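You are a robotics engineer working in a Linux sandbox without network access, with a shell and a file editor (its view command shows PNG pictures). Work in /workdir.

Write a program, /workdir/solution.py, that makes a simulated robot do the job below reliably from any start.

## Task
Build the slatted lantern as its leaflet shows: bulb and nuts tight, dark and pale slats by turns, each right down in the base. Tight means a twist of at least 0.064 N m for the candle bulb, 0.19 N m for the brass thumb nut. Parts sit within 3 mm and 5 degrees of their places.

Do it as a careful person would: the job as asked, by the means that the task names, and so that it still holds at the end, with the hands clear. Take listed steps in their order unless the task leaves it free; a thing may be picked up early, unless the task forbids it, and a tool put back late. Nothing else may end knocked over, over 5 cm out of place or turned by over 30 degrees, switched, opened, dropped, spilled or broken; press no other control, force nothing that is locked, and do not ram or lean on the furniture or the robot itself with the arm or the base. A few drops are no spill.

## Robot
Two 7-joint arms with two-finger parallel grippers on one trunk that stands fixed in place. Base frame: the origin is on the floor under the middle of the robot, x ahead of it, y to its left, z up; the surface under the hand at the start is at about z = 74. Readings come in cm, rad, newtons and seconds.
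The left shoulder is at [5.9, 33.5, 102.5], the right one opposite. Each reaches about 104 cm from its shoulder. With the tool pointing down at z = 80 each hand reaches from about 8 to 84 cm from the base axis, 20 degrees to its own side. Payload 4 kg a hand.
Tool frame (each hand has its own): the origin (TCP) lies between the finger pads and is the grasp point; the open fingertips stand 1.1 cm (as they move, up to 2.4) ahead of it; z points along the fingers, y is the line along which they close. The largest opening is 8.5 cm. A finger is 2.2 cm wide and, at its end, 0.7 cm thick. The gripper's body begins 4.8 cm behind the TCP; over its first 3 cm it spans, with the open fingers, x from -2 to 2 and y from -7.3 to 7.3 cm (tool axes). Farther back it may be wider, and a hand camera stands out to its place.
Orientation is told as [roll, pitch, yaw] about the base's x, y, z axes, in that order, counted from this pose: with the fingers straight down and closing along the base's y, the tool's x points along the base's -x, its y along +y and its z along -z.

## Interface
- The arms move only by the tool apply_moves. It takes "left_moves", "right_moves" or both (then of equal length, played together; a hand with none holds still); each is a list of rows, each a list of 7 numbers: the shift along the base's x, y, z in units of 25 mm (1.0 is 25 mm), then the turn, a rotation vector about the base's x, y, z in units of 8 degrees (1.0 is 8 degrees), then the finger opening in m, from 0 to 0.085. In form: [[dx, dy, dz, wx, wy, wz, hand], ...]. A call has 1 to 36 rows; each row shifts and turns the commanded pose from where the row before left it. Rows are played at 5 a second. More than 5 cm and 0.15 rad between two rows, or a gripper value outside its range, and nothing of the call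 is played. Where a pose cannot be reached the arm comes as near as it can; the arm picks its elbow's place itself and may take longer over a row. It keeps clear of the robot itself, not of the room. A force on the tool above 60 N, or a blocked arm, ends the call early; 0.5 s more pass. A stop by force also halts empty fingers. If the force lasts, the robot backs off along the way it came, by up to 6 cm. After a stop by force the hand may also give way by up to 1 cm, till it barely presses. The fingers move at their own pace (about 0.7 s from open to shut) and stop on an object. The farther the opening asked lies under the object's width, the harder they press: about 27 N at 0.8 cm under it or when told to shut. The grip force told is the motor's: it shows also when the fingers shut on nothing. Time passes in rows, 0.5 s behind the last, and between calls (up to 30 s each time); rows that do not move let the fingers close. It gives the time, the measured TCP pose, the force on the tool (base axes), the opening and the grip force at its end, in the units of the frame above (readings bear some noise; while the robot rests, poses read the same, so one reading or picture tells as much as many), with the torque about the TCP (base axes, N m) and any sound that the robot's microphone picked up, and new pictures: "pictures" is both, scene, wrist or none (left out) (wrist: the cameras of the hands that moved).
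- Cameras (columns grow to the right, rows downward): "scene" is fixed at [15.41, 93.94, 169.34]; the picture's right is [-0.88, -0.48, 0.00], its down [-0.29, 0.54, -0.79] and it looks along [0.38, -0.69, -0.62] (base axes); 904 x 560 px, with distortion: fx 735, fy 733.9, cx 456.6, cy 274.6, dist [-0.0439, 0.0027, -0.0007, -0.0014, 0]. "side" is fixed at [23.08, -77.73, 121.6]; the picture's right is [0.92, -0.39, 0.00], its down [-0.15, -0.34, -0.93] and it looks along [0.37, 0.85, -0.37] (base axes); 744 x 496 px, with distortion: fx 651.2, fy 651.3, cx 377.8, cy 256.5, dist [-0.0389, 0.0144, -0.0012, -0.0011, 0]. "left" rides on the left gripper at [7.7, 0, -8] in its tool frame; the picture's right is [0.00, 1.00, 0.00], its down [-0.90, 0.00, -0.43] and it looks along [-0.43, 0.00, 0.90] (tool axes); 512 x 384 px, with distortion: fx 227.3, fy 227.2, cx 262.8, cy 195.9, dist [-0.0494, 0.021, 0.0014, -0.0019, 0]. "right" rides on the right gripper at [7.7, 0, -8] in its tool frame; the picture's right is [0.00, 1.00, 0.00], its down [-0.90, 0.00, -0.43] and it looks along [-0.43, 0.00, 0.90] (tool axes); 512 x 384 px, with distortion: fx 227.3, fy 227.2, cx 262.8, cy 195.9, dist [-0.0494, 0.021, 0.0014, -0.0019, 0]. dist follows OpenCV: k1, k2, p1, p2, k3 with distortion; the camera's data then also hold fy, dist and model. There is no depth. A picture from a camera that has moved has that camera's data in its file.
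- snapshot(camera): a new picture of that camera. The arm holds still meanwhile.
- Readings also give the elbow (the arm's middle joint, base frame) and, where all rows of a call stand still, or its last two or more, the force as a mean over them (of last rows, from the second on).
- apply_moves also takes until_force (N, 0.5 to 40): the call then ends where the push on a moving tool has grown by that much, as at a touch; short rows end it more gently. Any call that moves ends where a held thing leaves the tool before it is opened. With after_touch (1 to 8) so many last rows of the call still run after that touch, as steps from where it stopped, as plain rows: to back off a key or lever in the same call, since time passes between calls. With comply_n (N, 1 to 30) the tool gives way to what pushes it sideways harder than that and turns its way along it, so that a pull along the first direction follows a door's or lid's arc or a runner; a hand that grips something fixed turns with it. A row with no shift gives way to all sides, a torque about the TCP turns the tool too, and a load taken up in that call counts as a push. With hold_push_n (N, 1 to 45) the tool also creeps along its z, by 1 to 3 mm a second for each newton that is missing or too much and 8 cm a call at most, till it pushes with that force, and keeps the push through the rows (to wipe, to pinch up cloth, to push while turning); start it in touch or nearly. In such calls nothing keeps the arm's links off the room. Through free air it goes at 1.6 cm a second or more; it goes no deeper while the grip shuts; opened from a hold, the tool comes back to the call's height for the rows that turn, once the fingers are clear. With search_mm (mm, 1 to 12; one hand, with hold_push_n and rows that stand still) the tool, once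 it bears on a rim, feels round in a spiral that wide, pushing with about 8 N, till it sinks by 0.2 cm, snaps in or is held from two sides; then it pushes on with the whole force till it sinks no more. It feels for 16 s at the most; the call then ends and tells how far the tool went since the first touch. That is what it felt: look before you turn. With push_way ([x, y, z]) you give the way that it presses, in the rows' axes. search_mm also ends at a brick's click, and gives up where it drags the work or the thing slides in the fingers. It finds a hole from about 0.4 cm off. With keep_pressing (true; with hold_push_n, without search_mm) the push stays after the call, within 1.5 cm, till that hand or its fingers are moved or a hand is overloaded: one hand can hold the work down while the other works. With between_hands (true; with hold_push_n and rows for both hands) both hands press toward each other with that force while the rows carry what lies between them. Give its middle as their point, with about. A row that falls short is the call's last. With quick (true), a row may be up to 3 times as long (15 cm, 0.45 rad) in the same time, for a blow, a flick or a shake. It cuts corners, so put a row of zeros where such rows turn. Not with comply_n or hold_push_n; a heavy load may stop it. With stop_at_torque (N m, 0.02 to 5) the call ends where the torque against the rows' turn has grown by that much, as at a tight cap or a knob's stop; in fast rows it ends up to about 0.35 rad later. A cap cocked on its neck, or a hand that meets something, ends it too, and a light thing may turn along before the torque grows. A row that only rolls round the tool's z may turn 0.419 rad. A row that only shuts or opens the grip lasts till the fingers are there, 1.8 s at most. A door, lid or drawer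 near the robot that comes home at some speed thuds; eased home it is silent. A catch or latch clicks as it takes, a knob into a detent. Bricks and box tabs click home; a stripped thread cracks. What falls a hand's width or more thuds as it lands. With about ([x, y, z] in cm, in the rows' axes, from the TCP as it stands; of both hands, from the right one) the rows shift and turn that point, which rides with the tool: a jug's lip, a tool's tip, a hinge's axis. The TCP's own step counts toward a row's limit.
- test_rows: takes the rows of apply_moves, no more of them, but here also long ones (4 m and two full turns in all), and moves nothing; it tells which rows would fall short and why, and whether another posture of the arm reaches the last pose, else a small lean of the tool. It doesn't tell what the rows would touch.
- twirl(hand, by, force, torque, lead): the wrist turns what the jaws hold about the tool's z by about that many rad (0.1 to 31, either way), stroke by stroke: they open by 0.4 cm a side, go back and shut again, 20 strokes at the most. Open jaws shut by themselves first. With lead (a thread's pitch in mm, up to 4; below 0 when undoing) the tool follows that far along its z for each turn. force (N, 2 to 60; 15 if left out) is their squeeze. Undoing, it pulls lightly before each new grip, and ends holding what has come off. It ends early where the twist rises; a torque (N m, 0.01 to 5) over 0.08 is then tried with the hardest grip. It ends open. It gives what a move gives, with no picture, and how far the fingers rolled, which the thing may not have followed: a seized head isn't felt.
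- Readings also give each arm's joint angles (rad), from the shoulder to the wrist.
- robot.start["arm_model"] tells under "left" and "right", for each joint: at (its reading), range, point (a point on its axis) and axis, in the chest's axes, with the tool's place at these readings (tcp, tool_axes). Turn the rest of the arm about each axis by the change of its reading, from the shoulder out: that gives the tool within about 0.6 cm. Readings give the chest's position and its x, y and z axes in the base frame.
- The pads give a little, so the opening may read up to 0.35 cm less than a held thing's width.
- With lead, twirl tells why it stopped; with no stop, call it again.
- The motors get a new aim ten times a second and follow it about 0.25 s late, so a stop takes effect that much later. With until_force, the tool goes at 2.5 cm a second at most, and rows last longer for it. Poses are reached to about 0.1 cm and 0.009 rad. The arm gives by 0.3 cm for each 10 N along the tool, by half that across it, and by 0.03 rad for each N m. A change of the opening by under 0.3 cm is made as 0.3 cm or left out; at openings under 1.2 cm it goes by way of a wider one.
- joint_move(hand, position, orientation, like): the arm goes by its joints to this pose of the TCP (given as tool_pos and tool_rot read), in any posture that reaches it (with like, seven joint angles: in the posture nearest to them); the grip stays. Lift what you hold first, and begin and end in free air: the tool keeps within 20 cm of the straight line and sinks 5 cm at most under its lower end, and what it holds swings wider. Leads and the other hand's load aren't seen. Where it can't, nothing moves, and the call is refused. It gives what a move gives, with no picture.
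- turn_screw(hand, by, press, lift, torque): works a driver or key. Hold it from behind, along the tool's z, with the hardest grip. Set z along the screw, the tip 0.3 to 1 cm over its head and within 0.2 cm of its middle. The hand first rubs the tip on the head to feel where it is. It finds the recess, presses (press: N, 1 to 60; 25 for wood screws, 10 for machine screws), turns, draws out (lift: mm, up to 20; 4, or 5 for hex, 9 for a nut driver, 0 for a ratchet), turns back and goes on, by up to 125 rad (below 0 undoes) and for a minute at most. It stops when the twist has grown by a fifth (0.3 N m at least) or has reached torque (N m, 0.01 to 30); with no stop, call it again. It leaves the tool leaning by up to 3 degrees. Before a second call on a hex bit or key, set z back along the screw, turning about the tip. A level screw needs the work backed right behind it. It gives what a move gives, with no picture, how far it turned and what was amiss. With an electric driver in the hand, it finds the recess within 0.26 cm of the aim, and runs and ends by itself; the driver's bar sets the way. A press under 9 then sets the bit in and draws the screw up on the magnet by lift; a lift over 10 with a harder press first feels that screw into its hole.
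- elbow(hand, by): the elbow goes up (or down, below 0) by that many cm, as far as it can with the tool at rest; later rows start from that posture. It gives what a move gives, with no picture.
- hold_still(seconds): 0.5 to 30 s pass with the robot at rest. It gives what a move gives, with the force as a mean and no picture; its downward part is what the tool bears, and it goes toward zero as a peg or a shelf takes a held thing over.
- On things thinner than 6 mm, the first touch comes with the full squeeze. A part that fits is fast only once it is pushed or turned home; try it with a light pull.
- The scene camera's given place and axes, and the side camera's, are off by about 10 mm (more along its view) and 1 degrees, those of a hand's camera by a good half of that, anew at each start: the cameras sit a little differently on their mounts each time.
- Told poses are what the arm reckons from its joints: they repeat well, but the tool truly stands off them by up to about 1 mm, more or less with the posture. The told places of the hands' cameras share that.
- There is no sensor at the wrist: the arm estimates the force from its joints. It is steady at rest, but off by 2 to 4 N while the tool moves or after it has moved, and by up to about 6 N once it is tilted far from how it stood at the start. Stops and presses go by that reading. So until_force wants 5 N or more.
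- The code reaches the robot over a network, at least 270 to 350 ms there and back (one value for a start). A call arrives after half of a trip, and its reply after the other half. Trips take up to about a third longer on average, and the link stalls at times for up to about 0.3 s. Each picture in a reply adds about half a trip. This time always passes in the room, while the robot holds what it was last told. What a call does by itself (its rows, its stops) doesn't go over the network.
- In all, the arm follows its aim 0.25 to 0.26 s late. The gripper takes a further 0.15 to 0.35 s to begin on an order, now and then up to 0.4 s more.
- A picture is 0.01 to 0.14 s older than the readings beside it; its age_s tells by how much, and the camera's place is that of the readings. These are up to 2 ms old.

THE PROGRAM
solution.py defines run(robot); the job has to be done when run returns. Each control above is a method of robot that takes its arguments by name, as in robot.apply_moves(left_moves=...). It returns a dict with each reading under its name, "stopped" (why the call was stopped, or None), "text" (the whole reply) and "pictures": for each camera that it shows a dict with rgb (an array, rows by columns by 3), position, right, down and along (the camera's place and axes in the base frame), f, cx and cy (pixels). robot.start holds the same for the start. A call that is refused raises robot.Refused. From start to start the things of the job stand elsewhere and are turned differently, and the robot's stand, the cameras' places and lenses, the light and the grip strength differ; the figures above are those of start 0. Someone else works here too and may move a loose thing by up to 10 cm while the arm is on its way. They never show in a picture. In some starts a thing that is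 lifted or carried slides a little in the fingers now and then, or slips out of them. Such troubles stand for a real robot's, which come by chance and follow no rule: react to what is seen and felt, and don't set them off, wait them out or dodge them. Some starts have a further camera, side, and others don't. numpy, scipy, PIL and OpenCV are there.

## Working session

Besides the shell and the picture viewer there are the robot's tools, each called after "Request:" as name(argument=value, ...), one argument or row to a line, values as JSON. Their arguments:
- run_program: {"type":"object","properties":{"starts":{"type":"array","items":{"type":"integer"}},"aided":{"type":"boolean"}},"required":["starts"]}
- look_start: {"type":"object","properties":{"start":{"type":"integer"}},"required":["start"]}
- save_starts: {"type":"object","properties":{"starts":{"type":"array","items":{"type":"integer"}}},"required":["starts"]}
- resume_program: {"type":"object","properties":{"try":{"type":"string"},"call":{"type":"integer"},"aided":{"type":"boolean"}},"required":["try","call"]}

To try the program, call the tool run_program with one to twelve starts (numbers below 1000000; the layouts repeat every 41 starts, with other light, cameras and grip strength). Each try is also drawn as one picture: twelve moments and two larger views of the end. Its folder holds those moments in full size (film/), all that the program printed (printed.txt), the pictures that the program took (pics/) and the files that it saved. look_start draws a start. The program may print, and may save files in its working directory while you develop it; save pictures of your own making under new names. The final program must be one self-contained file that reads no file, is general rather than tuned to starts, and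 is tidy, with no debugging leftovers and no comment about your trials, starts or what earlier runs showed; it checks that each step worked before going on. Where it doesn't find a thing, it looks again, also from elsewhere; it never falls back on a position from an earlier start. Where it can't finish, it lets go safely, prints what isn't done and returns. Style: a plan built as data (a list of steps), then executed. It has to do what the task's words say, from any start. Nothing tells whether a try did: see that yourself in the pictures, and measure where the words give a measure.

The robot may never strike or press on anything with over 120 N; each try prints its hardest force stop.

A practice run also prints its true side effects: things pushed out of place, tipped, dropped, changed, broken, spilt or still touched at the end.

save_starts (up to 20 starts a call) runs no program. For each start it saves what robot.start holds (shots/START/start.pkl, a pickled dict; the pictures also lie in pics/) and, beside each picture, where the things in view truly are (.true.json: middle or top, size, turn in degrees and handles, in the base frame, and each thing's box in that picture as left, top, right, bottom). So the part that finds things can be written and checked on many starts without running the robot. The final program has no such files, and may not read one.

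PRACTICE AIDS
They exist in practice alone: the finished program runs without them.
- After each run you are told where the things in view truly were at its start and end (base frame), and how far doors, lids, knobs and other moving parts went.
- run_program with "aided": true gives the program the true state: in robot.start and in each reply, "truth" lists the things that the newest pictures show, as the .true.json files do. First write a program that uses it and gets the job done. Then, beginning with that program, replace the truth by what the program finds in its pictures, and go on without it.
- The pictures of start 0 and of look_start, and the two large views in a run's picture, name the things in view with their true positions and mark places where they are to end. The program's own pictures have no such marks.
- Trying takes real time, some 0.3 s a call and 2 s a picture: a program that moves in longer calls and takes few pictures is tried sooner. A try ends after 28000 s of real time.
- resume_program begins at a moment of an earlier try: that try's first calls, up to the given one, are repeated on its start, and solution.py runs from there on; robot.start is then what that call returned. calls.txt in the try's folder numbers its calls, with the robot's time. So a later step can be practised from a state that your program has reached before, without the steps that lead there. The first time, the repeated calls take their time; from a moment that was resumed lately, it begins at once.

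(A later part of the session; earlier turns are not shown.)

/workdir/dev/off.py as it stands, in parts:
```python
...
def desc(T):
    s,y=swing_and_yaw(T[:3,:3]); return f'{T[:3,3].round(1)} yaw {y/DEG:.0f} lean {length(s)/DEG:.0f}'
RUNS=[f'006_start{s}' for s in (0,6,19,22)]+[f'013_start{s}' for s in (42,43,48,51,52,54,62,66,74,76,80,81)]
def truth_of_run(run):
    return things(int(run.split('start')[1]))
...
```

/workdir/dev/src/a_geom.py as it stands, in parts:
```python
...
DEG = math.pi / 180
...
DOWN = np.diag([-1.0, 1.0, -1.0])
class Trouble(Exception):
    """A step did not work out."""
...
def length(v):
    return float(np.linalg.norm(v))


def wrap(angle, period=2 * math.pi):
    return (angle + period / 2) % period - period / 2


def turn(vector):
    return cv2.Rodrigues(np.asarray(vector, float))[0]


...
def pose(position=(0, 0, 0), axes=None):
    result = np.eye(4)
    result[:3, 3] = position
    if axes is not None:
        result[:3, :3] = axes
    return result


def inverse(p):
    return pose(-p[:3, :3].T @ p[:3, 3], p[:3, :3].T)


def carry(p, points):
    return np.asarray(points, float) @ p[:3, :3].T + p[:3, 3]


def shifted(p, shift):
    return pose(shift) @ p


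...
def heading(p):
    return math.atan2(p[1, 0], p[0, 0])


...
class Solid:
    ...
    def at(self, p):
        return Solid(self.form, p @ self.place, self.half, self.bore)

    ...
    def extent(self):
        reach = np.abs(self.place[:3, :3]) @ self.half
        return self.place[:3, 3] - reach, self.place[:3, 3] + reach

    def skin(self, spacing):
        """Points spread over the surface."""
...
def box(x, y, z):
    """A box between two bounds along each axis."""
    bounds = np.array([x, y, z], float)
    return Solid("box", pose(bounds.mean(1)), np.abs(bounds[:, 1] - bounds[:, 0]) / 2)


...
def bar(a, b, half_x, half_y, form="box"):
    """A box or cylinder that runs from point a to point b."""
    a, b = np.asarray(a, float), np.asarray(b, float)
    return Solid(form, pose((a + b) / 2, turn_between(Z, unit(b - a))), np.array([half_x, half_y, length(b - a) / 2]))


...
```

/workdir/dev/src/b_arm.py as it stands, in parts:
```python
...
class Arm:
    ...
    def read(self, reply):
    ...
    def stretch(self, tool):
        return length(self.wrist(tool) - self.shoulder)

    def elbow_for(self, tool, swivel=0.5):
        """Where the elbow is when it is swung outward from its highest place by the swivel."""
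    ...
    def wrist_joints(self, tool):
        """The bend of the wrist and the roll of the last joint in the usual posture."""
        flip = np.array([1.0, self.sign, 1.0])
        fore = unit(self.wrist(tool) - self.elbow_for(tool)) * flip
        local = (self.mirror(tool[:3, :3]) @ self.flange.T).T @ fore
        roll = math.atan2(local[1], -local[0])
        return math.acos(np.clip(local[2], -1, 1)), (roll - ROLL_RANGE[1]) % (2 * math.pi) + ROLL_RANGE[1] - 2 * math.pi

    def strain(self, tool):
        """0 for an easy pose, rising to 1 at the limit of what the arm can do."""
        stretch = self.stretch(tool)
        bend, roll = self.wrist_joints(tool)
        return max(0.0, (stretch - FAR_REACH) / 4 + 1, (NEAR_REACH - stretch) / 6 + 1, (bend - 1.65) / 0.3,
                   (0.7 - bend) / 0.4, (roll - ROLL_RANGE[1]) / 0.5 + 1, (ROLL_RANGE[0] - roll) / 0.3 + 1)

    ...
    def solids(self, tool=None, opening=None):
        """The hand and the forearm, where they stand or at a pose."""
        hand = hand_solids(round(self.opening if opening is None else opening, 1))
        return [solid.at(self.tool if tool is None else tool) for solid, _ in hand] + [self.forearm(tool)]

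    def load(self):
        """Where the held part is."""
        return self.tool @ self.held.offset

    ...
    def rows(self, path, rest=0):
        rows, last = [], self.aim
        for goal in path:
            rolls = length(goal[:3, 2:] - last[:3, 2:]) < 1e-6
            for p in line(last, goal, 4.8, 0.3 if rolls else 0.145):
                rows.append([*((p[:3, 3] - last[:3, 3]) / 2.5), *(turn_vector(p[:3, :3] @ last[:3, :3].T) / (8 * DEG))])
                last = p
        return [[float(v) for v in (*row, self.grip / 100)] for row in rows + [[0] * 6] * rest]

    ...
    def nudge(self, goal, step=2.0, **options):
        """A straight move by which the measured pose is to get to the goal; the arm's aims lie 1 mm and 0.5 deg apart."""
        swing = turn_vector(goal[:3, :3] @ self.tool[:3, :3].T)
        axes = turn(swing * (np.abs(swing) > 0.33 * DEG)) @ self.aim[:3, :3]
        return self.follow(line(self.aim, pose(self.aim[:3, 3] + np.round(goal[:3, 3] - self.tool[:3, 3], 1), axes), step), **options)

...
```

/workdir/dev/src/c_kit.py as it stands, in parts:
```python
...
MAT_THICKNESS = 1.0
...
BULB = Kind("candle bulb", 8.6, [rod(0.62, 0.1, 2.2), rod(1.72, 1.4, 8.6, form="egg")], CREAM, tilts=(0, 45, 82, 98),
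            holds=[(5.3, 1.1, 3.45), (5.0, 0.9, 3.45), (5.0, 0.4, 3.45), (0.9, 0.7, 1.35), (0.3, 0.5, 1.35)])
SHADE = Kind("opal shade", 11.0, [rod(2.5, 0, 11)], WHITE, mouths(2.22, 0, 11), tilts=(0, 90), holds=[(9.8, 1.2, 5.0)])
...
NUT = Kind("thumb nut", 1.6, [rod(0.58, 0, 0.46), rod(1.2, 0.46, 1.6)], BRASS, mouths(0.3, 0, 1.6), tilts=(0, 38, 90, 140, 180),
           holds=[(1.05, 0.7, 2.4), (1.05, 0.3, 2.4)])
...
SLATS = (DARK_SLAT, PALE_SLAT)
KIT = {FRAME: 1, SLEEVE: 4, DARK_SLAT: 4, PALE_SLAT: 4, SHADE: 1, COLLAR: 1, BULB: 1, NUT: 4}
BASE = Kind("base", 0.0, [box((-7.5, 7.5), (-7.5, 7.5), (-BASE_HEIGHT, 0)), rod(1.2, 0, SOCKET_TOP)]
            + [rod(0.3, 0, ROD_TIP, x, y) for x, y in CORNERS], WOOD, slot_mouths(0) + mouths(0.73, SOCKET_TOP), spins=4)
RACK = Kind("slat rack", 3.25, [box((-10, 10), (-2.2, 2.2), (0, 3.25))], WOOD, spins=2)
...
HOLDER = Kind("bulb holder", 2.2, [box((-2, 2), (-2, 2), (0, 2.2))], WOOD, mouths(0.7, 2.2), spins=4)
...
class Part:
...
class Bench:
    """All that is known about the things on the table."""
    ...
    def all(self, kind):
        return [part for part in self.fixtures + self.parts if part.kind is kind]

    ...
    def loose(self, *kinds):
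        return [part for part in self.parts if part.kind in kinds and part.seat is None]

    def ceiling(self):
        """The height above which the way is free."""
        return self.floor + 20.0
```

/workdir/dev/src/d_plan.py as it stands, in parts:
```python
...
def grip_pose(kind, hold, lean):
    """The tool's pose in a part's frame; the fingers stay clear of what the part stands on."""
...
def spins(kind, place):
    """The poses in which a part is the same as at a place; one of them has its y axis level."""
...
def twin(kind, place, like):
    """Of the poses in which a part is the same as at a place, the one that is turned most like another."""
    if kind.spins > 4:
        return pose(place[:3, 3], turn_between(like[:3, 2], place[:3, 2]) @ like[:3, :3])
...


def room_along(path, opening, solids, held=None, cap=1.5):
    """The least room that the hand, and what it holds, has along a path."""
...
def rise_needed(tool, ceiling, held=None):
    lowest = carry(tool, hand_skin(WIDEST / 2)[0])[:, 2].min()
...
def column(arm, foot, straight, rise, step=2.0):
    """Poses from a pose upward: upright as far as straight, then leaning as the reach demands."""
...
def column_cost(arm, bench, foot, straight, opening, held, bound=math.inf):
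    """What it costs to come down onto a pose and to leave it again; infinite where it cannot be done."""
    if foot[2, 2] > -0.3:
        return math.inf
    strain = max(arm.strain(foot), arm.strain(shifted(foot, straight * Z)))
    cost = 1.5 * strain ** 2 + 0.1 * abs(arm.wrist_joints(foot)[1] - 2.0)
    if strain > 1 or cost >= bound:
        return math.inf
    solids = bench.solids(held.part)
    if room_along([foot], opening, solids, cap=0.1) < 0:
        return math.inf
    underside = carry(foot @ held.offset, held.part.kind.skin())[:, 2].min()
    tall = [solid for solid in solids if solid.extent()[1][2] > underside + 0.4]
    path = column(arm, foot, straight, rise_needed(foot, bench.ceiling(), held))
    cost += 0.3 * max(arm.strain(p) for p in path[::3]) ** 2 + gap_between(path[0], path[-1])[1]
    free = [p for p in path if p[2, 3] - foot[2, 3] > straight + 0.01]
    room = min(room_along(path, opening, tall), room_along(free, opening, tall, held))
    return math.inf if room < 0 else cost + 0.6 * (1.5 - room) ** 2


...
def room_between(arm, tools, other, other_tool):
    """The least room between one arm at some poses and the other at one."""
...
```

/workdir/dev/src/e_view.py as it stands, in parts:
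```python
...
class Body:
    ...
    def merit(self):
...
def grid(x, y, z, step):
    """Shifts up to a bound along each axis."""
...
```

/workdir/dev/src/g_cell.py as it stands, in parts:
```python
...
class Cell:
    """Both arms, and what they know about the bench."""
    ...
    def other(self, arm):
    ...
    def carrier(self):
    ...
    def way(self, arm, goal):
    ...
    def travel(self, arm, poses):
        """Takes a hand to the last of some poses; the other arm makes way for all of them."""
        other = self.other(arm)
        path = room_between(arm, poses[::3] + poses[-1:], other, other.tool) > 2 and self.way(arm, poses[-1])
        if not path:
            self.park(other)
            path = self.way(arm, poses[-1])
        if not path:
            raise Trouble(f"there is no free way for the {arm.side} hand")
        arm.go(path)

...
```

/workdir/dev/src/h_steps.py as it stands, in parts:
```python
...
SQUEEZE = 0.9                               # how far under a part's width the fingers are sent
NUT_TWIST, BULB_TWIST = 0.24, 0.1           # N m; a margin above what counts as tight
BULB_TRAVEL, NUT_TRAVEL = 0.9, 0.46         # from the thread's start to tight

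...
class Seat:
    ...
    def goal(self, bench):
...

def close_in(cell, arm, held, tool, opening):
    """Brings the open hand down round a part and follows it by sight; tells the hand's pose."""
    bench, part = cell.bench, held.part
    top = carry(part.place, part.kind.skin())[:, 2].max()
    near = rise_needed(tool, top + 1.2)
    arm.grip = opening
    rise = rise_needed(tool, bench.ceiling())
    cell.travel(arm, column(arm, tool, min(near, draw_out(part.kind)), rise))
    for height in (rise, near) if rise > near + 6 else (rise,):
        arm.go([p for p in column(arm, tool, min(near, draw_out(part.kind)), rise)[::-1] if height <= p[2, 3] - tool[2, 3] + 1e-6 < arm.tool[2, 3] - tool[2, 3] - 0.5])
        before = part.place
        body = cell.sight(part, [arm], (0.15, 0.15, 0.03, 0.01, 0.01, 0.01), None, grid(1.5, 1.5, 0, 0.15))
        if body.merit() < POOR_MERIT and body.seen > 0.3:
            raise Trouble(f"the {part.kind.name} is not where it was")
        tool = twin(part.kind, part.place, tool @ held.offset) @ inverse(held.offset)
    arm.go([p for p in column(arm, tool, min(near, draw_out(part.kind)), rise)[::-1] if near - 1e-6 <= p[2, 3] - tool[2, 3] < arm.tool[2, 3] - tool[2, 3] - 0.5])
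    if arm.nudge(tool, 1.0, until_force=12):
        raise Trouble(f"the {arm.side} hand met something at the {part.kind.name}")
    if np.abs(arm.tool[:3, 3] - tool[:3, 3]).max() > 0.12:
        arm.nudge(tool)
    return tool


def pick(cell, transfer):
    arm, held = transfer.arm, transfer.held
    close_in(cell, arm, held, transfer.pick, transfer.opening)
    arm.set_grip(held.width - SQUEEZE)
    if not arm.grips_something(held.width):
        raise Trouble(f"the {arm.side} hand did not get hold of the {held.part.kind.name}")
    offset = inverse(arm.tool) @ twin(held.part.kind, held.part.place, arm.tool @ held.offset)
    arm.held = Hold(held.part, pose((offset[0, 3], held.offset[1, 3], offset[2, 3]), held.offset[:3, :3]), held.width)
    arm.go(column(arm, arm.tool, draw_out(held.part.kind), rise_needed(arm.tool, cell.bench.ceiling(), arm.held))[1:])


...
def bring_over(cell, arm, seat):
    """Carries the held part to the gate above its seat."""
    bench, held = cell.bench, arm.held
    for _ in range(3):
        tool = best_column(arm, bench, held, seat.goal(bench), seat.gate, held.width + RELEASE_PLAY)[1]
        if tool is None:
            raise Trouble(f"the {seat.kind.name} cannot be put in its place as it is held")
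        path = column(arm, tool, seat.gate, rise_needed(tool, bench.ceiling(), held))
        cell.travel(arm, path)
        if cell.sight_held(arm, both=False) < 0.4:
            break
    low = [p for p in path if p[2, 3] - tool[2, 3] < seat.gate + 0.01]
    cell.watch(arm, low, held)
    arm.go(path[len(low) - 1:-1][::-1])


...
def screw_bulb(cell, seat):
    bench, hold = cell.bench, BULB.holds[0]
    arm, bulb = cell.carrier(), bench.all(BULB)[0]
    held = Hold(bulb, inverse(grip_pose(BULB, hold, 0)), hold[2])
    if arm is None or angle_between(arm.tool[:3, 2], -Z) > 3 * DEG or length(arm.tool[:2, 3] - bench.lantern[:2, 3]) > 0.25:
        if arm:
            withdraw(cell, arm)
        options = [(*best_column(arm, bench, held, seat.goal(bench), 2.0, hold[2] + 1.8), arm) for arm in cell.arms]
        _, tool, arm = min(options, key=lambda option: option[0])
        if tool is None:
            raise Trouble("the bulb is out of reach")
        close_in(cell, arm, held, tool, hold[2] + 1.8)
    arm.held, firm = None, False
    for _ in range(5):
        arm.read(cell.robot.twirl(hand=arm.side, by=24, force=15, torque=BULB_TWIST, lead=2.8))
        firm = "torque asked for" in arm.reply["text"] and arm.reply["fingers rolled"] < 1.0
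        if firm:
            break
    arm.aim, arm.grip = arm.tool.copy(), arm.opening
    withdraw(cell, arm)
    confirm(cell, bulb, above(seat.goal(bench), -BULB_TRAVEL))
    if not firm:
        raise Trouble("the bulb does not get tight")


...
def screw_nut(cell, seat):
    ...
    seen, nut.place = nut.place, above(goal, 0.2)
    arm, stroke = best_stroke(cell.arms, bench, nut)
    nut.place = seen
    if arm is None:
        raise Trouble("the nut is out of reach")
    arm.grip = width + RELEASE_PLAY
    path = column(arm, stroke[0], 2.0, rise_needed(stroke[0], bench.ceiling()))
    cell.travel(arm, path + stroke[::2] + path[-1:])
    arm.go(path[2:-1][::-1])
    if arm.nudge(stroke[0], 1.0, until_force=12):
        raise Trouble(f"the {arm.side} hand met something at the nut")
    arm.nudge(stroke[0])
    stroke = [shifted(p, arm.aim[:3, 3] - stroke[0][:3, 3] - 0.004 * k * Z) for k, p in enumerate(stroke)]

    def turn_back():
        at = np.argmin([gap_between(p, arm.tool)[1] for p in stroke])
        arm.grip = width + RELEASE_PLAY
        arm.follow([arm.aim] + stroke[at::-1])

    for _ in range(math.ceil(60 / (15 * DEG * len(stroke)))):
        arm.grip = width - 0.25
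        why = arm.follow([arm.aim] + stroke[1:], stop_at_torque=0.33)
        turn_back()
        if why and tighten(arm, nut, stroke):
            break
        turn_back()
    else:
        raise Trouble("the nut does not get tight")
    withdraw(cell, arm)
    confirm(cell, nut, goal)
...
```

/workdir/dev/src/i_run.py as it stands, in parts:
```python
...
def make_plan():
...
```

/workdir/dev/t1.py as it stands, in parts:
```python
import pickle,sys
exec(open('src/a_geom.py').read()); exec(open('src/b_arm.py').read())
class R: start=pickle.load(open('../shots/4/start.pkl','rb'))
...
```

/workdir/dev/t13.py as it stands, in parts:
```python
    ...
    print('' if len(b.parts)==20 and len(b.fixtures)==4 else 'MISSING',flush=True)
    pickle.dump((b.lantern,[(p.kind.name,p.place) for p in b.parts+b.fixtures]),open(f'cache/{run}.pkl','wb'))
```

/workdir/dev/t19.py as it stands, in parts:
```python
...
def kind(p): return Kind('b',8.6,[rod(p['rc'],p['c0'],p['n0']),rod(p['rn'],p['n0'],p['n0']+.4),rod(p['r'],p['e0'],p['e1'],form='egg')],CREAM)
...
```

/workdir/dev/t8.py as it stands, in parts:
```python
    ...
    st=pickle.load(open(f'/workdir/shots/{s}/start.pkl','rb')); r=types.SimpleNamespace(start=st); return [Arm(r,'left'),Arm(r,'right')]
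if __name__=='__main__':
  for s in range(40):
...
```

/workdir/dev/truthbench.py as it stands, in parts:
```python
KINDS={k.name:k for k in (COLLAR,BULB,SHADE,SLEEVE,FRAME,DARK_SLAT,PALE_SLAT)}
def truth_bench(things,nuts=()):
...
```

```bash
cd /workdir/dev; python - <<'E'
s=open('src/h_steps.py').read()
a=s.index('def close_in'); b=s.index('def pick(')
s=s[:a]+'''def come_down(arm, path, level):
    """Follows a column from the hand's height down to a level."""
    arm.go([p for p in path[::-1] if level - 0.01 < p[2, 3] < arm.tool[2, 3] + 0.5])


def reach_in(arm, tool, name):
    """The last few centimetres of an open hand's way, ready to stop at a touch."""
    if arm.nudge(tool, 1.0, until_force=12):
        raise Trouble(f"the {arm.side} hand met something at the {name}")
    if np.abs(arm.tool[:3, 3] - tool[:3, 3]).max() > 0.1:
        arm.nudge(tool)


def close_in(cell, arm, held, tool, opening):
    """Brings the open hand down round a loose part, and keeps an eye on the part on the way."""
    part, rise = held.part, rise_needed(tool, cell.bench.ceiling())
    near = tool[2, 3] + rise_needed(tool, carry(part.place, part.kind.skin())[:, 2].max() + 0.8)
    arm.grip = opening
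    cell.travel(arm, column(arm, tool, 2.0, rise))
    for _ in range(2 if arm.tool[2, 3] > near + 6 else 1):
        body = cell.sight(part, [arm], RESTING_SLACK, None, grid(1.5, 1.5, 0, 0.15))
        if body.merit() < POOR_MERIT and body.seen > 0.3:
            raise Trouble(f"the {part.kind.name} is not where it was")
        tool = twin(part.kind, part.place, tool @ held.offset) @ inverse(held.offset)
        come_down(arm, column(arm, tool, 2.0, rise), near)
    reach_in(arm, tool, part.kind.name)


'''+s[b:]
s=s.replace('''    arm.go(path[len(low) - 1:-1][::-1])''','''    come_down(arm, path, low[-1][2, 3])''')
s=s.replace('''    arm.go(path[2:-1][::-1])
    if arm.nudge(stroke[0], 1.0, until_force=12):
        raise Trouble(f"the {arm.side} hand met something at the nut")
    arm.nudge(stroke[0])
''','''    come_down(arm, path, stroke[0][2, 3] + 2.0)
    reach_in(arm, stroke[0], NUT.name)
''')
s=s.replace('''BULB_TRAVEL, NUT''','''RESTING_SLACK = (0.15, 0.15, 0.03, 0.01, 0.01, 0.01)
BULB_TRAVEL, NUT''',1)
open('src/h_steps.py','w').write(s)
E
cat > stub.py <<'E'
# kinematic dry run of the plan on saved surveys
from off import *
import types,copy
class Refused(Exception): pass
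class Fake:
    Refused=Refused
    def __init__(s,start):
        s.start=start; s.t=0; s.calls=0; s.pics=0; s.strokes=0
    def bind(s,cell):
        s.cell=cell; s.T={a.side:a.tool.copy() for a in cell.arms}; s.op={a.side:8.5 for a in cell.arms}; s.sq={a.side:0 for a in cell.arms}; s.q={a.side:a.joints[6] for a in cell.arms}
    def reply(s,stopped=None,text=''):
        r={'stopped':stopped,'text':text,'time':s.t,'fingers rolled':0.1}; s.calls+=1; s.t+=0.85
        for a in s.cell.arms:
            T=s.T[a.side]; j=np.zeros(7); j[6]=min(s.q[a.side],3.05)
            for k,v in dict(tool_pos=T[:3,3],tool_rot=Rotation.from_matrix(T[:3,:3]@DOWN).as_euler('xyz'),contact_force=[0,0,0],torque=[0,0,0],opening=s.op[a.side],finger_force=s.sq[a.side],elbow=a.elbow_for(T)).items(): r[f'{a.side}_{k}']=v
            r[f'{a.side}_joint angles']=j
        return r
    def apply_moves(s,left_moves=None,right_moves=None,**o):
        for a,rows in zip(s.cell.arms,(left_moves,right_moves)):
            if rows is None: continue
            assert 1<=len(rows)<=36
            for r in rows:
                T=s.T[a.side]; d=np.array(r[:3])*2.5; w=np.array(r[3:6])*8*DEG
                rolls=length(d)<1e-6 and length(np.cross(w,T[:3,2]))<1e-4
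                assert length(d)<=5.001 and length(w)<=(0.419 if rolls else 0.1501),(d,w)
                T=s.T[a.side]=pose(T[:3,3]+d,turn(w)@T[:3,:3]); s.t+=max(0.2,length(w)/1.1,length(d)/2.5 if 'until_force' in o else 0)/(2 if left_moves and right_moves else 1)
                s.q[a.side]+=wrap(a.wrist_joints(T)[1]-s.q[a.side])
                if a.stretch(T)>73.3 or not -3.1<s.q[a.side]<3.55: print('   !! reach',a.side,desc(T),round(a.stretch(T),1),round(s.q[a.side],2))
                g=r[6]*100
                if length(d)+length(w)==0 and g<s.op[a.side]-0.3 and not s.sq[a.side]: s.op[a.side]=g+SQUEEZE; s.sq[a.side]=20; s.t+=1
                elif not s.sq[a.side] or g>s.op[a.side]: s.op[a.side]=g; s.sq[a.side]=0
                b=s.cell.other(a)
                if s.cell.bench and rb(a,[T],b,s.T[b.side])<0.5: print('   !! arms close',a.side,desc(T),desc(s.T[b.side]))
        if 'stop_at_torque' in o:
            s.strokes+=sum(length(np.array(r[3:6]))*8*DEG for r in (left_moves or right_moves))
            if s.strokes>36: s.strokes=0; return s.reply('torque')
        return s.reply()
    def hold_still(s,seconds): s.t+=seconds; return s.reply()
    def twirl(s,hand,**o): s.t+=90; s.sq[hand]=0; s.op[hand]=4.3; return s.reply('x','torque asked for')
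rb=room_between
def sight(self,part,arms,*a,**k):
    self.robot.pics+=len(arms); self.robot.t+=0.5*len(arms)
    if self.carrier() and part is self.carrier().held.part and len(arms)>1 and VERB: print('      sight',[desc(a.tool) for a in arms])
    return types.SimpleNamespace(merit=lambda:0.8,seen=1)
Cell.sight=sight
tighten=lambda *a:True
VERB=False
KINDS.update({k.name:k for k in (NUT,RACK,HOLDER,BASE)})
def bench_of(run):
    tb=truth_bench(truth_of_run(run)); lan,parts=pickle.load(open(f'cache/{run}.pkl','rb'))
    b=Bench(lan[2,3]-2.4,lan,tb.mat.at(pose((0,0,lan[2,3]-77.6)))); (near,right,_),(far,left,_)=b.mat.extent()
    b.surroundings=[box((near - 4.5, far + 30), (right - 3, left + 3), (0, b.floor - MAT_THICKNESS)),bar((far + 3.3, 0, b.floor - 1.5), (far + 18.3, 0, b.floor + 26), 1, 70)]
    for n,p in parts:
        k=KINDS[n]
        if k in KIT: b.parts.append(Part(k,p)); b.surroundings+=[s.at(p) for s in k.stand]
        else: b.fixtures.append(Part(k,p,seat=p))
    return b
_pick=pick
def pick(cell,tr):
    print('    pick',tr.arm.side,desc(tr.pick),'open',tr.opening,'cost %.2f'%tr.cost); _pick(cell,tr)
_ins=insert
def insert(cell,arm,seat):
    _ins(cell,arm,seat); print('    put ',desc(arm.tool),'| watch',desc(cell.other(arm).tool))
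    arm.held.part.place=seat.goal(cell.bench)
_bs=best_stroke
def best_stroke(*a):
    arm,st=_bs(*a); print('    stroke',arm and arm.side,len(st)-1,st and desc(st[0])); return arm,st
def dry(run,skip_bulb=False,only=None):
    s=int(run.split('start')[1]); r=Fake(pickle.load(open(f'/workdir/shots/{s%41%40}/start.pkl','rb'))); cell=Cell(r); r.bind(cell); cell.bench=bench_of(run); cell.surveys=2
    if skip_bulb: cell.bench.all(BULB)[0].place=cell.bench.all(HOLDER)[0].place@pose(.3*Z)
    print('=====',run,cell.bench.lantern[:3,3])
    for st in make_plan()[1:only]:
        t0=time.time(); t1=r.t; print(' ',st.title)
        try: st.action(cell,st.seat)
        except Trouble as e: print('  TROUBLE',e); return
        print(f'      cpu {time.time()-t0:.1f} sim {r.t-t1:.0f}',flush=True)
    print('TOTAL',round(r.t),r.calls,r.pics)
if __name__=='__main__':
    for run in RUNS:
        if run.split('start')[1] in sys.argv[1:]: dry(run,'skip' in sys.argv,4 if 'bulb' in sys.argv else None)
E
export OMP_NUM_THREADS=1 OPENBLAS_NUM_THREADS=1; python stub.py 52 skip 2>&1 | cut -c1-170
```

```text
===== 013_start52 [67.1   0.96 77.47]
  collar over the socket
      cpu 1.2 sim 40
  bulb into the socket
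      cpu 1.2 sim 35
  screw the bulb tight
      cpu 0.5 sim 110
  shade into the collar
      cpu 0.7 sim 44
  sleeve onto the far left rod
      cpu 1.0 sim 51
  sleeve onto the far right rod
      cpu 0.8 sim 50
  sleeve onto the near left rod
      cpu 0.8 sim 34
  sleeve onto the near right rod
      cpu 0.9 sim 49
  frame onto the rods
      cpu 0.6 sim 40
  nut onto the far left rod
      cpu 0.7 sim 40
  screw the far left nut tight
  TROUBLE the nut does not get tight
```

```bash
cd /workdir/dev; sed -i 's/^from off import \*$/exec(open("off.py").read())/' stub.py; export OMP_NUM_THREADS=1 OPENBLAS_NUM_THREADS=1; python stub.py 52 skip 2>&1 | cut -c1-170
```

```text
===== 013_start52 [67.1   0.96 77.47]
  collar over the socket
    pick left [75.7 16.9 77.5] yaw 15 lean 20 open 7.46 cost 0.80
    put  [66.7  1.  79.6] yaw -0 lean 20 | watch [ 70.1 -10.1  95.8] yaw 105 lean 20
      cpu 1.2 sim 40
  bulb into the socket
    pick right [ 61.4 -13.4  81.9] yaw -45 lean 10 open 5.25 cost 0.23
    put  [66.9  1.  85.6] yaw 0 lean 10 | watch [51.9  1.  95.5] yaw -0 lean 35
      cpu 1.2 sim 35
  screw the bulb tight
      cpu 0.5 sim 110
  shade into the collar
    pick right [51.8 18.5 85.7] yaw 15 lean 20 open 6.8 cost 0.19
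    put  [66.8  1.  88. ] yaw 0 lean 20 | watch [67.1 16.1 98.7] yaw -90 lean 35
      cpu 0.7 sim 44
  sleeve onto the far left rod
    pick left [58.  23.3 88.1] yaw 15 lean 30 open 3.35 cost 0.59
    put  [72.3  6.6 90. ] yaw 15 lean 30 | watch [ 69.   -7.9 101.6] yaw 75 lean 35
      cpu 1.0 sim 51
  sleeve onto the far right rod
    pick left [58.  28.8 88.1] yaw 15 lean 30 open 3.35 cost 0.60
    put  [72.3 -4.7 90. ] yaw -15 lean 30 | watch [ 69.  -19.5 101.6] yaw 75 lean 35
      cpu 0.8 sim 50
  sleeve onto the near left rod
    pick left [58.4 34.4 88.2] yaw 30 lean 10 open 3.35 cost 0.33
    put  [61.1  6.7 90.2] yaw 15 lean 10 | watch [61.3 -3.2 98.7] yaw 90 lean 35
      cpu 0.8 sim 34
  sleeve onto the near right rod
    pick left [58.1 39.9 88.1] yaw 15 lean 20 open 3.35 cost 0.48
    put  [60.9 -4.8 90.2] yaw 0 lean 20 | watch [ 63.9 -14.5  98.7] yaw 105 lean 35
      cpu 0.9 sim 49
  frame onto the rods
    pick left [66.8 33.  78.1] yaw 90 lean 0 open 5.3 cost 0.20
    put  [61.4  1.  92. ] yaw 90 lean 0 | watch [ 51.9   1.  104.6] yaw -0 lean 35
      cpu 0.6 sim 40
  nut onto the far left rod
    pick left [54.4 -8.7 77.9] yaw -15 lean 20 open 4.2 cost 0.20
    put  [72.3  6.6 94.4] yaw 15 lean 20 | watch [ 69.   -7.9 105.4] yaw 75 lean 35
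      cpu 0.7 sim 40
  screw the far left nut tight
    stroke left 9 [72.5  6.4 94.5] yaw -135 lean 20
      cpu 0.9 sim 199
  nut onto the far right rod
    pick right [53.6 11.7 77.9] yaw 30 lean 20 open 4.2 cost 0.20
    put  [72.4 -4.7 94.4] yaw -15 lean 20 | watch [ 69.    9.8 105.4] yaw -75 lean 35
      cpu 0.8 sim 50
  screw the far right nut tight
    stroke right 9 [72.9 -5.5 94.5] yaw -90 lean 25
      cpu 0.8 sim 196
  nut onto the near left rod
    pick left [53.9 26.3 77.8] yaw 15 lean 0 open 4.2 cost 0.02
    put  [61.3  6.8 94.4] yaw 30 lean 0 | watch [ 46.1   6.8 105.4] yaw 0 lean 35
      cpu 0.6 sim 40
  screw the near left nut tight
    stroke left 21 [61.3  6.8 94.4] yaw -60 lean 0
      cpu 0.8 sim 173
  nut onto the near right rod
    pick right [ 81.1 -20.   77.9] yaw -30 lean 30 open 4.2 cost 0.30
    put  [60.5 -5.1 94.4] yaw 15 lean 30 | watch [ 63.9   4.8 102.5] yaw -105 lean 35
      cpu 1.1 sim 46
  screw the near right nut tight
    stroke left 21 [61.3 -4.8 94.4] yaw -75 lean 0
      cpu 0.7 sim 171
  dark slat into the far side
    pick left [ 54.9 -21.3  93.2] yaw 0 lean 62 open 2.3 cost 2.83
    put  [72.9  0.2 93.4] yaw -90 lean 62 | watch [ 61.9  -3.9 105.4] yaw 15 lean 20
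      cpu 0.5 sim 49
  dark slat into the left side
    pick left [ 55.  -31.3  93.2] yaw 0 lean 62 open 2.3 cost 2.39
   !! arms close left [ 55.  -31.3 112.8] yaw -0 lean 62 [ 61.9  -3.9 105.4] yaw 15 lean 20
  TROUBLE the right arm has no way back
```

```bash
cd /workdir/dev; cat > sub.py <<'E'
def sub(f,a,b):
    f='/workdir/dev/'+f; s=open(f).read(); assert s.count(a)==1,(f,a,s.count(a)); open(f,'w').write(s.replace(a,b))
def cut(f,a,b,new):
    f='/workdir/dev/'+f; s=open(f).read(); i=s.index(a); j=s.index(b,i+1) if b else len(s); open(f,'w').write(s[:i]+new+s[j:])
E
python - <<'E'
from sub import *
sub('src/c_kit.py','(0.9, 0.7, 1.35), (0.3, 0.5, 1.35)])','(0.9, 0.7, 1.35), (0.3, 0.5, 1.35)], leans=(0,))')
sub('src/d_plan.py','+ 0.1 * abs(arm.wrist_joints(foot)[1] - 2.0)','+ 0.1 * abs(arm.wrist_joints(foot)[1] - 2.0) + 0.08 * max(-arm.sign * foot[1, 3] - 5, 0)')
sub('src/b_arm.py','rolls = length(goal[:3, 2:] - last[:3, 2:]) < 1e-6','rolls = length(goal[:3, 2] - last[:3, 2]) < 1e-6 and length(goal[:3, 3] - last[:3, 3]) < 0.01')
sub('src/g_cell.py','''        path = room_between(arm, poses[::3] + poses[-1:], other, other.tool) > 2 and self.way(arm, poses[-1])
''','''        apart = arm.sign * (poses[-1] - other.tool)[1, 3] > -8 and room_between(arm, poses[::3] + poses[-1:], other, other.tool) > 2
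        path = apart and self.way(arm, poses[-1])
''')
sub('stub.py','rolls=length(d)<1e-6','rolls=length(d)<0.01')
E
export OMP_NUM_THREADS=1 OPENBLAS_NUM_THREADS=1; (python stub.py 0 6 19 22 42 43 48 51 skip > o1.txt 2>&1 &); python stub.py 52 54 62 66 74 76 80 81 skip > o2.txt 2>&1; sleep 10; grep -h -B3 "TROUBLE\|!!\|Error" o1.txt o2.txt | cut -c1-160 | head -70;  grep -h "TOTAL\|=====" o1.txt o2.txt | paste - - 
```

```text
===== 006_start0 [67.04  1.06 77.53]
  collar over the socket
    pick left [52.6 28.4 77.5] yaw 15 lean 20 open 7.46 cost 1.15
   !! arms close right [ 64.7 -13.2  98.5] yaw 171 lean 15 [66.6  1.1 97.6] yaw -0 lean 20
   !! arms close right [ 65.3 -12.8  98.2] yaw 163 lean 15 [66.6  1.1 97.6] yaw -0 lean 20
--
      cpu 0.5 sim 50
  dark slat into the left side
    pick right [ 63.9 -31.2  93.3] yaw 1 lean 62 open 2.3 cost 2.85
  TROUBLE the dark slat cannot be put in its place as it is held
--
      cpu 0.5 sim 48
  pale slat into the right side
    pick right [ 63.9 -16.5  93.3] yaw 0 lean 62 open 2.3 cost 2.08
  TROUBLE the pale slat cannot be put in its place as it is held
--
      cpu 0.4 sim 31
  dark slat into the near side
    pick right [ 63.7 -31.2  93.3] yaw 0 lean 62 open 2.3 cost 3.03
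  TROUBLE the dark slat cannot be put in its place as it is held
===== 013_start48 [67.03  0.91 77.51]
  collar over the socket
  TROUBLE the brass collar cannot be taken as it lies
--
      cpu 0.5 sim 108
  dark slat into the far side
    pick left [ 54.9 -31.4  93.3] yaw -0 lean 62 open 2.3 cost 6.32
   !! arms close left [ 55.8 -27.  100.1] yaw 38 lean 54 [ 40. -42. 104.] yaw -20 lean 10
   !! arms close left [ 55.7 -27.7 100. ] yaw 31 lean 55 [ 40. -42. 104.] yaw -20 lean 10
   !! arms close left [ 55.5 -28.5  99.8] yaw 25 lean 56 [ 40. -42. 104.] yaw -20 lean 10
   !! arms close left [ 55.4 -29.2  99.7] yaw 19 lean 58 [ 40. -42. 104.] yaw -20 lean 10
   !! arms close left [ 55.1 -30.7  99.4] yaw 6 lean 61 [ 40. -42. 104.] yaw -20 lean 10
   !! arms close left [ 54.9 -31.4  99.2] yaw -0 lean 62 [ 40. -42. 104.] yaw -20 lean 10
   !! arms close left [ 54.9 -31.4  99.2] yaw -0 lean 62 [ 40. -42. 104.] yaw -20 lean 10
   !! arms close left [ 54.9 -31.4  98.3] yaw -0 lean 62 [ 40. -42. 104.] yaw -20 lean 10
   !! arms close left [ 54.9 -31.4  97.3] yaw -0 lean 62 [ 40. -42. 104.] yaw -20 lean 10
   !! arms close left [ 54.9 -31.4  96.3] yaw -0 lean 62 [ 40. -42. 104.] yaw -20 lean 10
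   !! arms close left [ 54.9 -31.4  96.9] yaw -0 lean 62 [ 40. -42. 104.] yaw -20 lean 10
   !! arms close left [ 54.9 -31.4  98.9] yaw -0 lean 62 [ 40. -42. 104.] yaw -20 lean 10
   !! arms close left [ 54.9 -31.4 100.9] yaw -0 lean 62 [ 40. -42. 104.] yaw -20 lean 10
   !! arms close left [ 54.9 -31.4 102.9] yaw -0 lean 62 [ 40. -42. 104.] yaw -20 lean 10
   !! arms close left [ 54.9 -31.4 104.9] yaw -0 lean 62 [ 40. -42. 104.] yaw -20 lean 10
   !! arms close left [ 54.9 -31.4 106.9] yaw -0 lean 62 [ 40. -42. 104.] yaw -20 lean 10
   !! arms close left [ 54.9 -31.4 108.9] yaw -0 lean 62 [ 40. -42. 104.] yaw -20 lean 10
   !! arms close left [ 54.9 -31.4 110.8] yaw -0 lean 62 [ 40. -42. 104.] yaw -20 lean 10
   !! arms close left [ 54.9 -31.4 112.8] yaw -0 lean 62 [ 40. -42. 104.] yaw -20 lean 10
   !! arms close left [ 55.3 -30.9 112.8] yaw 6 lean 61 [ 40. -42. 104.] yaw -20 lean 10
--
    put  [61.2 11.8 93.4] yaw 90 lean 62 | watch [51.6 15.5 99. ] yaw -15 lean 35
      cpu 0.6 sim 49
  pale slat into the far side
  TROUBLE the pale slat cannot be taken as it lies
===== 013_start62 [67.03 -3.84 77.57]
  collar over the socket
    pick left [75.8 12.1 77.4] yaw 15 lean 10 open 7.46 cost 1.56
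   !! reach right [ 51.8 -33.6 102.4] yaw 7 lean 1 55.1 -3.39
   !! reach right [ 53.  -32.3 102. ] yaw 13 lean 2 56.0 -3.27
   !! reach right [ 54.2 -31.1 101.6] yaw 20 lean 4 56.9 -3.16
--
      cpu 1.0 sim 36
  screw the near left nut tight
    stroke left 21 [61.2  2.  94.5] yaw -60 lean 0
  TROUBLE the right arm has no way back
--
      cpu 0.6 sim 49
  pale slat into the far side
    pick right [ 64.  -26.1  93.3] yaw 1 lean 62 open 2.3 cost 2.93
  TROUBLE the pale slat cannot be put in its place as it is held
===== 013_start74 [67.12 -9.11 77.51]
  collar over the socket
===== 006_start0 [67.04  1.06 77.53]	===== 006_start6 [67.1   0.95 77.48]
TOTAL 1582 417 180	===== 006_start19 [66.98  1.03 77.59]
TOTAL 1569 415 179	===== 006_start22 [67.01 10.96 77.55]
===== 013_start42 [67.09  0.84 77.62]	TOTAL 1557 414 180
===== 013_start43 [66.96  5.92 77.57]	===== 013_start48 [67.03  0.91 77.51]
===== 013_start51 [67.08 -9.13 77.47]	TOTAL 1542 413 179
===== 013_start52 [67.1   0.96 77.47]	TOTAL 1569 416 180
===== 013_start54 [67.01 11.07 77.5 ]	===== 013_start62 [67.03 -3.84 77.57]
===== 013_start66 [67.09 -3.89 77.53]	===== 013_start74 [67.12 -9.11 77.51]
TOTAL 1538 411 180	===== 013_start76 [67.02 11.01 77.61]
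===== 013_start80 [66.94 -8.89 77.57]	TOTAL 1543 414 180
===== 013_start81 [66.97  0.89 77.78]	
```

```bash
cd /workdir/dev; cat > t24.py <<'E'
exec(open('stub.py').read().split("if __name__")[0])
for run in ('013_start80','013_start52','013_start76'):
    s=int(run.split('start')[1]); r=Fake(pickle.load(open(f'/workdir/shots/{s%41%40}/start.pkl','rb'))); cell=Cell(r); b=cell.bench=bench_of(run)
    print(run,b.lantern[:3,3],cell.arms[0].shoulder,cell.arms[0].links)
    plan=[st for st in make_plan() if st.action is mount]
    for st in plan:
        k=st.seat.kind; g=st.seat.goal(b)
        if k in SLATS:
            print(' ',st.title)
            for arm in cell.arms[1:]:
              for p in spins(k,g):
                out=[]
                for lean in (25,35,45,50,55,58,62,66,70):
                    T=p@grip_pose(k,k.holds[0],lean*DEG); H=shifted(T,16.1*Z)
                    if arm.stretch(H)>76: continue
                    out.append(f'{lean}: {arm.stretch(H):.1f} s{arm.strain(T):.1f}/{arm.strain(H):.1f} r{room_along([T],1.4,b.solids(*b.loose(k))):.2f}')
                if out: print('     ',arm.side,round(heading(p)/DEG),' | '.join(out))
        q=b.loose(k)[0]; q.place=g if k is not NUT else shifted(g,-.46*Z); q.seat=g
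E
python t24.py
```

```text
013_start80 [66.94 -8.89 77.57] [  6.19  33.51 102.48] (42.07916824273026, 31.44534305743857, 30.95001615508464)
  dark slat into the far side
      right 90 35: 74.4 s0.0/1.5 r-0.01 | 45: 72.8 s0.0/1.0 r-0.04 | 50: 72.0 s0.0/0.8 r-0.03 | 55: 71.2 s0.0/0.7 r-0.20 | 58: 70.8 s0.0/0.5 r-0.38 | 62: 70.2 s0.0/0.4 r-0.49 | 66: 69.7 s0.0/0.3 r-0.56 | 70: 69.2 s0.0/0.2 r-0.65
  dark slat into the left side
      right 0 25: 67.9 s0.0/0.0 r0.06 | 35: 63.0 s0.0/0.0 r-0.01 | 45: 58.1 s0.0/0.0 r-0.04 | 50: 55.8 s0.0/0.0 r-0.03 | 55: 53.6 s0.0/0.0 r-0.01 | 58: 52.3 s0.0/0.0 r0.00 | 62: 50.7 s0.0/0.0 r0.03 | 66: 49.2 s0.0/0.0 r0.07 | 70: 47.8 s0.0/0.0 r-0.08
  dark slat into the right side
      right 0 25: 60.7 s0.0/0.0 r0.06 | 35: 55.5 s0.0/0.0 r-0.01 | 45: 50.2 s0.0/0.0 r-0.04 | 50: 47.7 s0.0/0.0 r-0.03 | 55: 45.2 s0.0/0.0 r-0.20 | 58: 43.7 s0.0/0.0 r-0.38 | 62: 41.9 s0.0/0.0 r-0.49 | 66: 40.1 s0.0/0.0 r-0.56 | 70: 38.5 s0.0/0.0 r-0.65
  dark slat into the near side
      right 90 25: 66.9 s0.0/0.0 r0.06 | 35: 64.6 s0.0/0.0 r-0.01 | 45: 62.5 s0.0/0.0 r-0.04 | 50: 61.4 s0.0/0.0 r-0.03 | 55: 60.4 s0.0/0.0 r-0.01 | 58: 59.8 s0.0/0.0 r0.00 | 62: 59.1 s0.0/0.0 r0.03 | 66: 58.4 s0.0/0.0 r0.07 | 70: 57.8 s0.0/0.0 r-0.19
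  pale slat into the far side
      right 90 35: 74.7 s0.1/1.5 r-0.01 | 45: 72.9 s0.0/1.1 r-0.04 | 50: 72.0 s0.0/0.8 r-0.03 | 55: 71.1 s0.0/0.6 r-0.01 | 58: 70.6 s0.0/0.5 r0.00 | 62: 70.0 s0.0/0.4 r0.03 | 66: 69.4 s0.0/0.2 r0.07 | 70: 68.9 s0.0/0.1 r-0.08
  pale slat into the left side
      right 0 25: 65.3 s0.0/0.0 r0.06 | 35: 60.4 s0.0/0.0 r-0.01 | 45: 55.6 s0.0/0.0 r-0.04 | 50: 53.3 s0.0/0.0 r-0.06 | 55: 51.1 s0.0/0.0 r-0.25 | 58: 49.8 s0.0/0.0 r-0.38 | 62: 48.2 s0.0/0.0 r-0.49 | 66: 46.7 s0.0/0.0 r-0.56 | 70: 45.3 s0.0/0.0 r-0.65
  pale slat into the right side
      right 0 25: 63.6 s0.0/0.0 r0.06 | 35: 58.3 s0.0/0.0 r-0.01 | 45: 53.0 s0.0/0.0 r-0.04 | 50: 50.4 s0.0/0.0 r-0.03 | 55: 47.9 s0.0/0.0 r-0.01 | 58: 46.5 s0.0/0.0 r0.00 | 62: 44.7 s0.0/0.0 r0.03 | 66: 43.0 s0.0/0.0 r0.07 | 70: 41.4 s0.0/0.0 r-0.08
  pale slat into the near side
      right -90 25: 75.0 s0.5/2.0 r0.06
      right 90 25: 66.3 s0.0/0.0 r0.06 | 35: 64.3 s0.0/0.0 r-0.01 | 45: 62.3 s0.0/0.0 r-0.04 | 50: 61.4 s0.0/0.0 r-0.06 | 55: 60.5 s0.0/0.0 r-0.25 | 58: 60.0 s0.0/0.0 r-0.38 | 62: 59.4 s0.0/0.0 r-0.49 | 66: 58.8 s0.0/0.0 r-0.56 | 70: 58.2 s0.0/0.0 r-0.65
013_start52 [67.1   0.96 77.47] [  5.77  33.5  102.48] (42.08471931711082, 31.451254347004983, 30.950032310160843)
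  dark slat into the far side
      right 90 45: 73.9 s0.1/1.3 r-0.04 | 50: 72.9 s0.0/1.1 r-0.03 | 55: 71.9 s0.0/0.8 r-0.20 | 58: 71.4 s0.0/0.7 r-0.38 | 62: 70.7 s0.0/0.5 r-0.49 | 66: 70.0 s0.0/0.4 r-0.56 | 70: 69.4 s0.0/0.2 r-0.65
  dark slat into the left side
      right 0 25: 73.3 s0.0/1.2 r0.06 | 35: 68.7 s0.0/0.0 r-0.01 | 45: 64.2 s0.0/0.0 r-0.04 | 50: 62.1 s0.0/0.0 r-0.03 | 55: 60.0 s0.0/0.0 r-0.01 | 58: 58.9 s0.0/0.0 r0.00 | 62: 57.4 s0.0/0.0 r0.03 | 66: 56.1 s0.0/0.0 r0.07 | 70: 54.9 s0.0/0.0 r-0.08
  dark slat into the right side
      right 0 25: 64.8 s0.0/0.0 r0.06 | 35: 59.9 s0.0/0.0 r-0.01 | 45: 55.0 s0.0/0.0 r-0.04 | 50: 52.7 s0.0/0.0 r-0.03 | 55: 50.4 s0.0/0.0 r-0.20 | 58: 49.1 s0.0/0.0 r-0.38 | 62: 47.5 s0.0/0.0 r-0.49 | 66: 45.9 s0.0/0.0 r-0.56 | 70: 44.5 s0.0/0.0 r-0.65
  dark slat into the near side
      right 90 25: 69.9 s0.0/0.3 r0.06 | 35: 67.0 s0.0/0.0 r-0.01 | 45: 64.3 s0.0/0.0 r-0.04 | 50: 63.0 s0.0/0.0 r-0.03 | 55: 61.8 s0.0/0.0 r-0.01 | 58: 61.0 s0.0/0.0 r0.00 | 62: 60.2 s0.0/0.0 r0.03 | 66: 59.3 s0.0/0.0 r0.07 | 70: 58.6 s0.0/0.0 r-0.19
  pale slat into the far side
      right 90 45: 74.5 s0.3/1.5 r-0.04 | 50: 73.4 s0.1/1.2 r-0.03 | 55: 72.4 s0.0/0.9 r-0.01 | 58: 71.8 s0.0/0.8 r0.00 | 62: 71.0 s0.0/0.6 r0.03 | 66: 70.3 s0.0/0.4 r0.07 | 70: 69.7 s0.0/0.3 r-0.08
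  pale slat into the left side
      right 0 25: 70.7 s0.0/0.5 r0.06 | 35: 66.2 s0.0/0.0 r-0.01 | 45: 61.9 s0.0/0.0 r-0.04 | 50: 59.8 s0.0/0.0 r-0.06 | 55: 57.8 s0.0/0.0 r-0.25 | 58: 56.7 s0.0/0.0 r-0.38 | 62: 55.2 s0.0/0.0 r-0.49 | 66: 53.9 s0.0/0.0 r-0.56 | 70: 52.7 s0.0/0.0 r-0.65
  pale slat into the right side
      right 0 25: 67.6 s0.0/0.0 r0.06 | 35: 62.6 s0.0/0.0 r-0.01 | 45: 57.6 s0.0/0.0 r-0.04 | 50: 55.3 s0.0/0.0 r-0.03 | 55: 53.0 s0.0/0.0 r-0.01 | 58: 51.7 s0.0/0.0 r0.00 | 62: 50.0 s0.0/0.0 r0.03 | 66: 48.5 s0.0/0.0 r0.07 | 70: 47.1 s0.0/0.0 r-0.08
  pale slat into the near side
      right 90 25: 68.8 s0.0/0.0 r0.06 | 35: 66.1 s0.0/0.0 r-0.01 | 45: 63.6 s0.0/0.0 r-0.04 | 50: 62.4 s0.0/0.0 r-0.06 | 55: 61.3 s0.0/0.0 r-0.25 | 58: 60.6 s0.0/0.0 r-0.38 | 62: 59.8 s0.0/0.0 r-0.49 | 66: 59.0 s0.0/0.0 r-0.56 | 70: 58.3 s0.0/0.0 r-0.65
013_start76 [67.02 11.01 77.61] [  5.66  33.4  102.47] (42.07745001779457, 31.44236155252974, 30.95011631642116)
  dark slat into the far side
      right 90 45: 75.9 s0.6/1.8 r-0.04 | 50: 74.6 s0.4/1.5 r-0.03 | 55: 73.4 s0.2/1.2 r-0.20 | 58: 72.7 s0.1/1.0 r-0.38 | 62: 71.9 s0.0/0.8 r-0.49 | 66: 71.1 s0.0/0.6 r-0.56 | 70: 70.4 s0.0/0.4 r-0.65
  dark slat into the left side
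      right 0 35: 75.0 s0.2/1.6 r-0.01 | 45: 70.9 s0.0/0.6 r-0.04 | 50: 69.0 s0.0/0.1 r-0.03 | 55: 67.2 s0.0/0.0 r-0.01 | 58: 66.2 s0.0/0.0 r0.00 | 62: 64.9 s0.0/0.0 r0.03 | 66: 63.7 s0.0/0.0 r0.07 | 70: 62.7 s0.0/0.0 r-0.08
  dark slat into the right side
      right 0 25: 69.9 s0.0/0.3 r0.06 | 35: 65.3 s0.0/0.0 r-0.01 | 45: 60.9 s0.0/0.0 r-0.04 | 50: 58.8 s0.0/0.0 r-0.03 | 55: 56.8 s0.0/0.0 r-0.20 | 58: 55.6 s0.0/0.0 r-0.38 | 62: 54.1 s0.0/0.0 r-0.49 | 66: 52.8 s0.0/0.0 r-0.56 | 70: 51.6 s0.0/0.0 r-0.65
  dark slat into the near side
      right 90 25: 73.8 s0.0/1.3 r0.06 | 35: 70.4 s0.0/0.4 r-0.01 | 45: 67.1 s0.0/0.0 r-0.04 | 50: 65.5 s0.0/0.0 r-0.03 | 55: 64.1 s0.0/0.0 r-0.01 | 58: 63.2 s0.0/0.0 r0.00 | 62: 62.2 s0.0/0.0 r0.03 | 66: 61.2 s0.0/0.0 r0.07 | 70: 60.4 s0.0/0.0 r-0.19
  pale slat into the far side
      right 90 50: 75.6 s0.7/1.7 r-0.03 | 55: 74.3 s0.5/1.4 r-0.01 | 58: 73.6 s0.4/1.3 r0.00 | 62: 72.7 s0.2/1.0 r0.03 | 66: 71.9 s0.1/0.8 r0.07 | 70: 71.1 s0.1/0.6 r-0.08
  pale slat into the left side
      right 0 35: 72.8 s0.0/1.1 r-0.01 | 45: 68.9 s0.0/0.1 r-0.04 | 50: 67.0 s0.0/0.0 r-0.06 | 55: 65.2 s0.0/0.0 r-0.25 | 58: 64.2 s0.0/0.0 r-0.38 | 62: 63.0 s0.0/0.0 r-0.49 | 66: 61.8 s0.0/0.0 r-0.56 | 70: 60.8 s0.0/0.0 r-0.65
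  pale slat into the right side
      right 0 25: 72.4 s0.0/1.0 r0.06 | 35: 67.8 s0.0/0.0 r-0.01 | 45: 63.2 s0.0/0.0 r-0.04 | 50: 61.1 s0.0/0.0 r-0.03 | 55: 59.0 s0.0/0.0 r-0.01 | 58: 57.9 s0.0/0.0 r0.00 | 62: 56.4 s0.0/0.0 r0.03 | 66: 55.0 s0.0/0.0 r0.07 | 70: 53.8 s0.0/0.0 r-0.08
  pale slat into the near side
      right 90 25: 72.2 s0.0/0.9 r0.06 | 35: 68.9 s0.0/0.1 r-0.01 | 45: 65.8 s0.0/0.0 r-0.04 | 50: 64.4 s0.0/0.0 r-0.06 | 55: 63.0 s0.0/0.0 r-0.25 | 58: 62.2 s0.0/0.0 r-0.38 | 62: 61.2 s0.0/0.0 r-0.49 | 66: 60.3 s0.0/0.0 r-0.56 | 70: 59.5 s0.0/0.0 r-0.65
```

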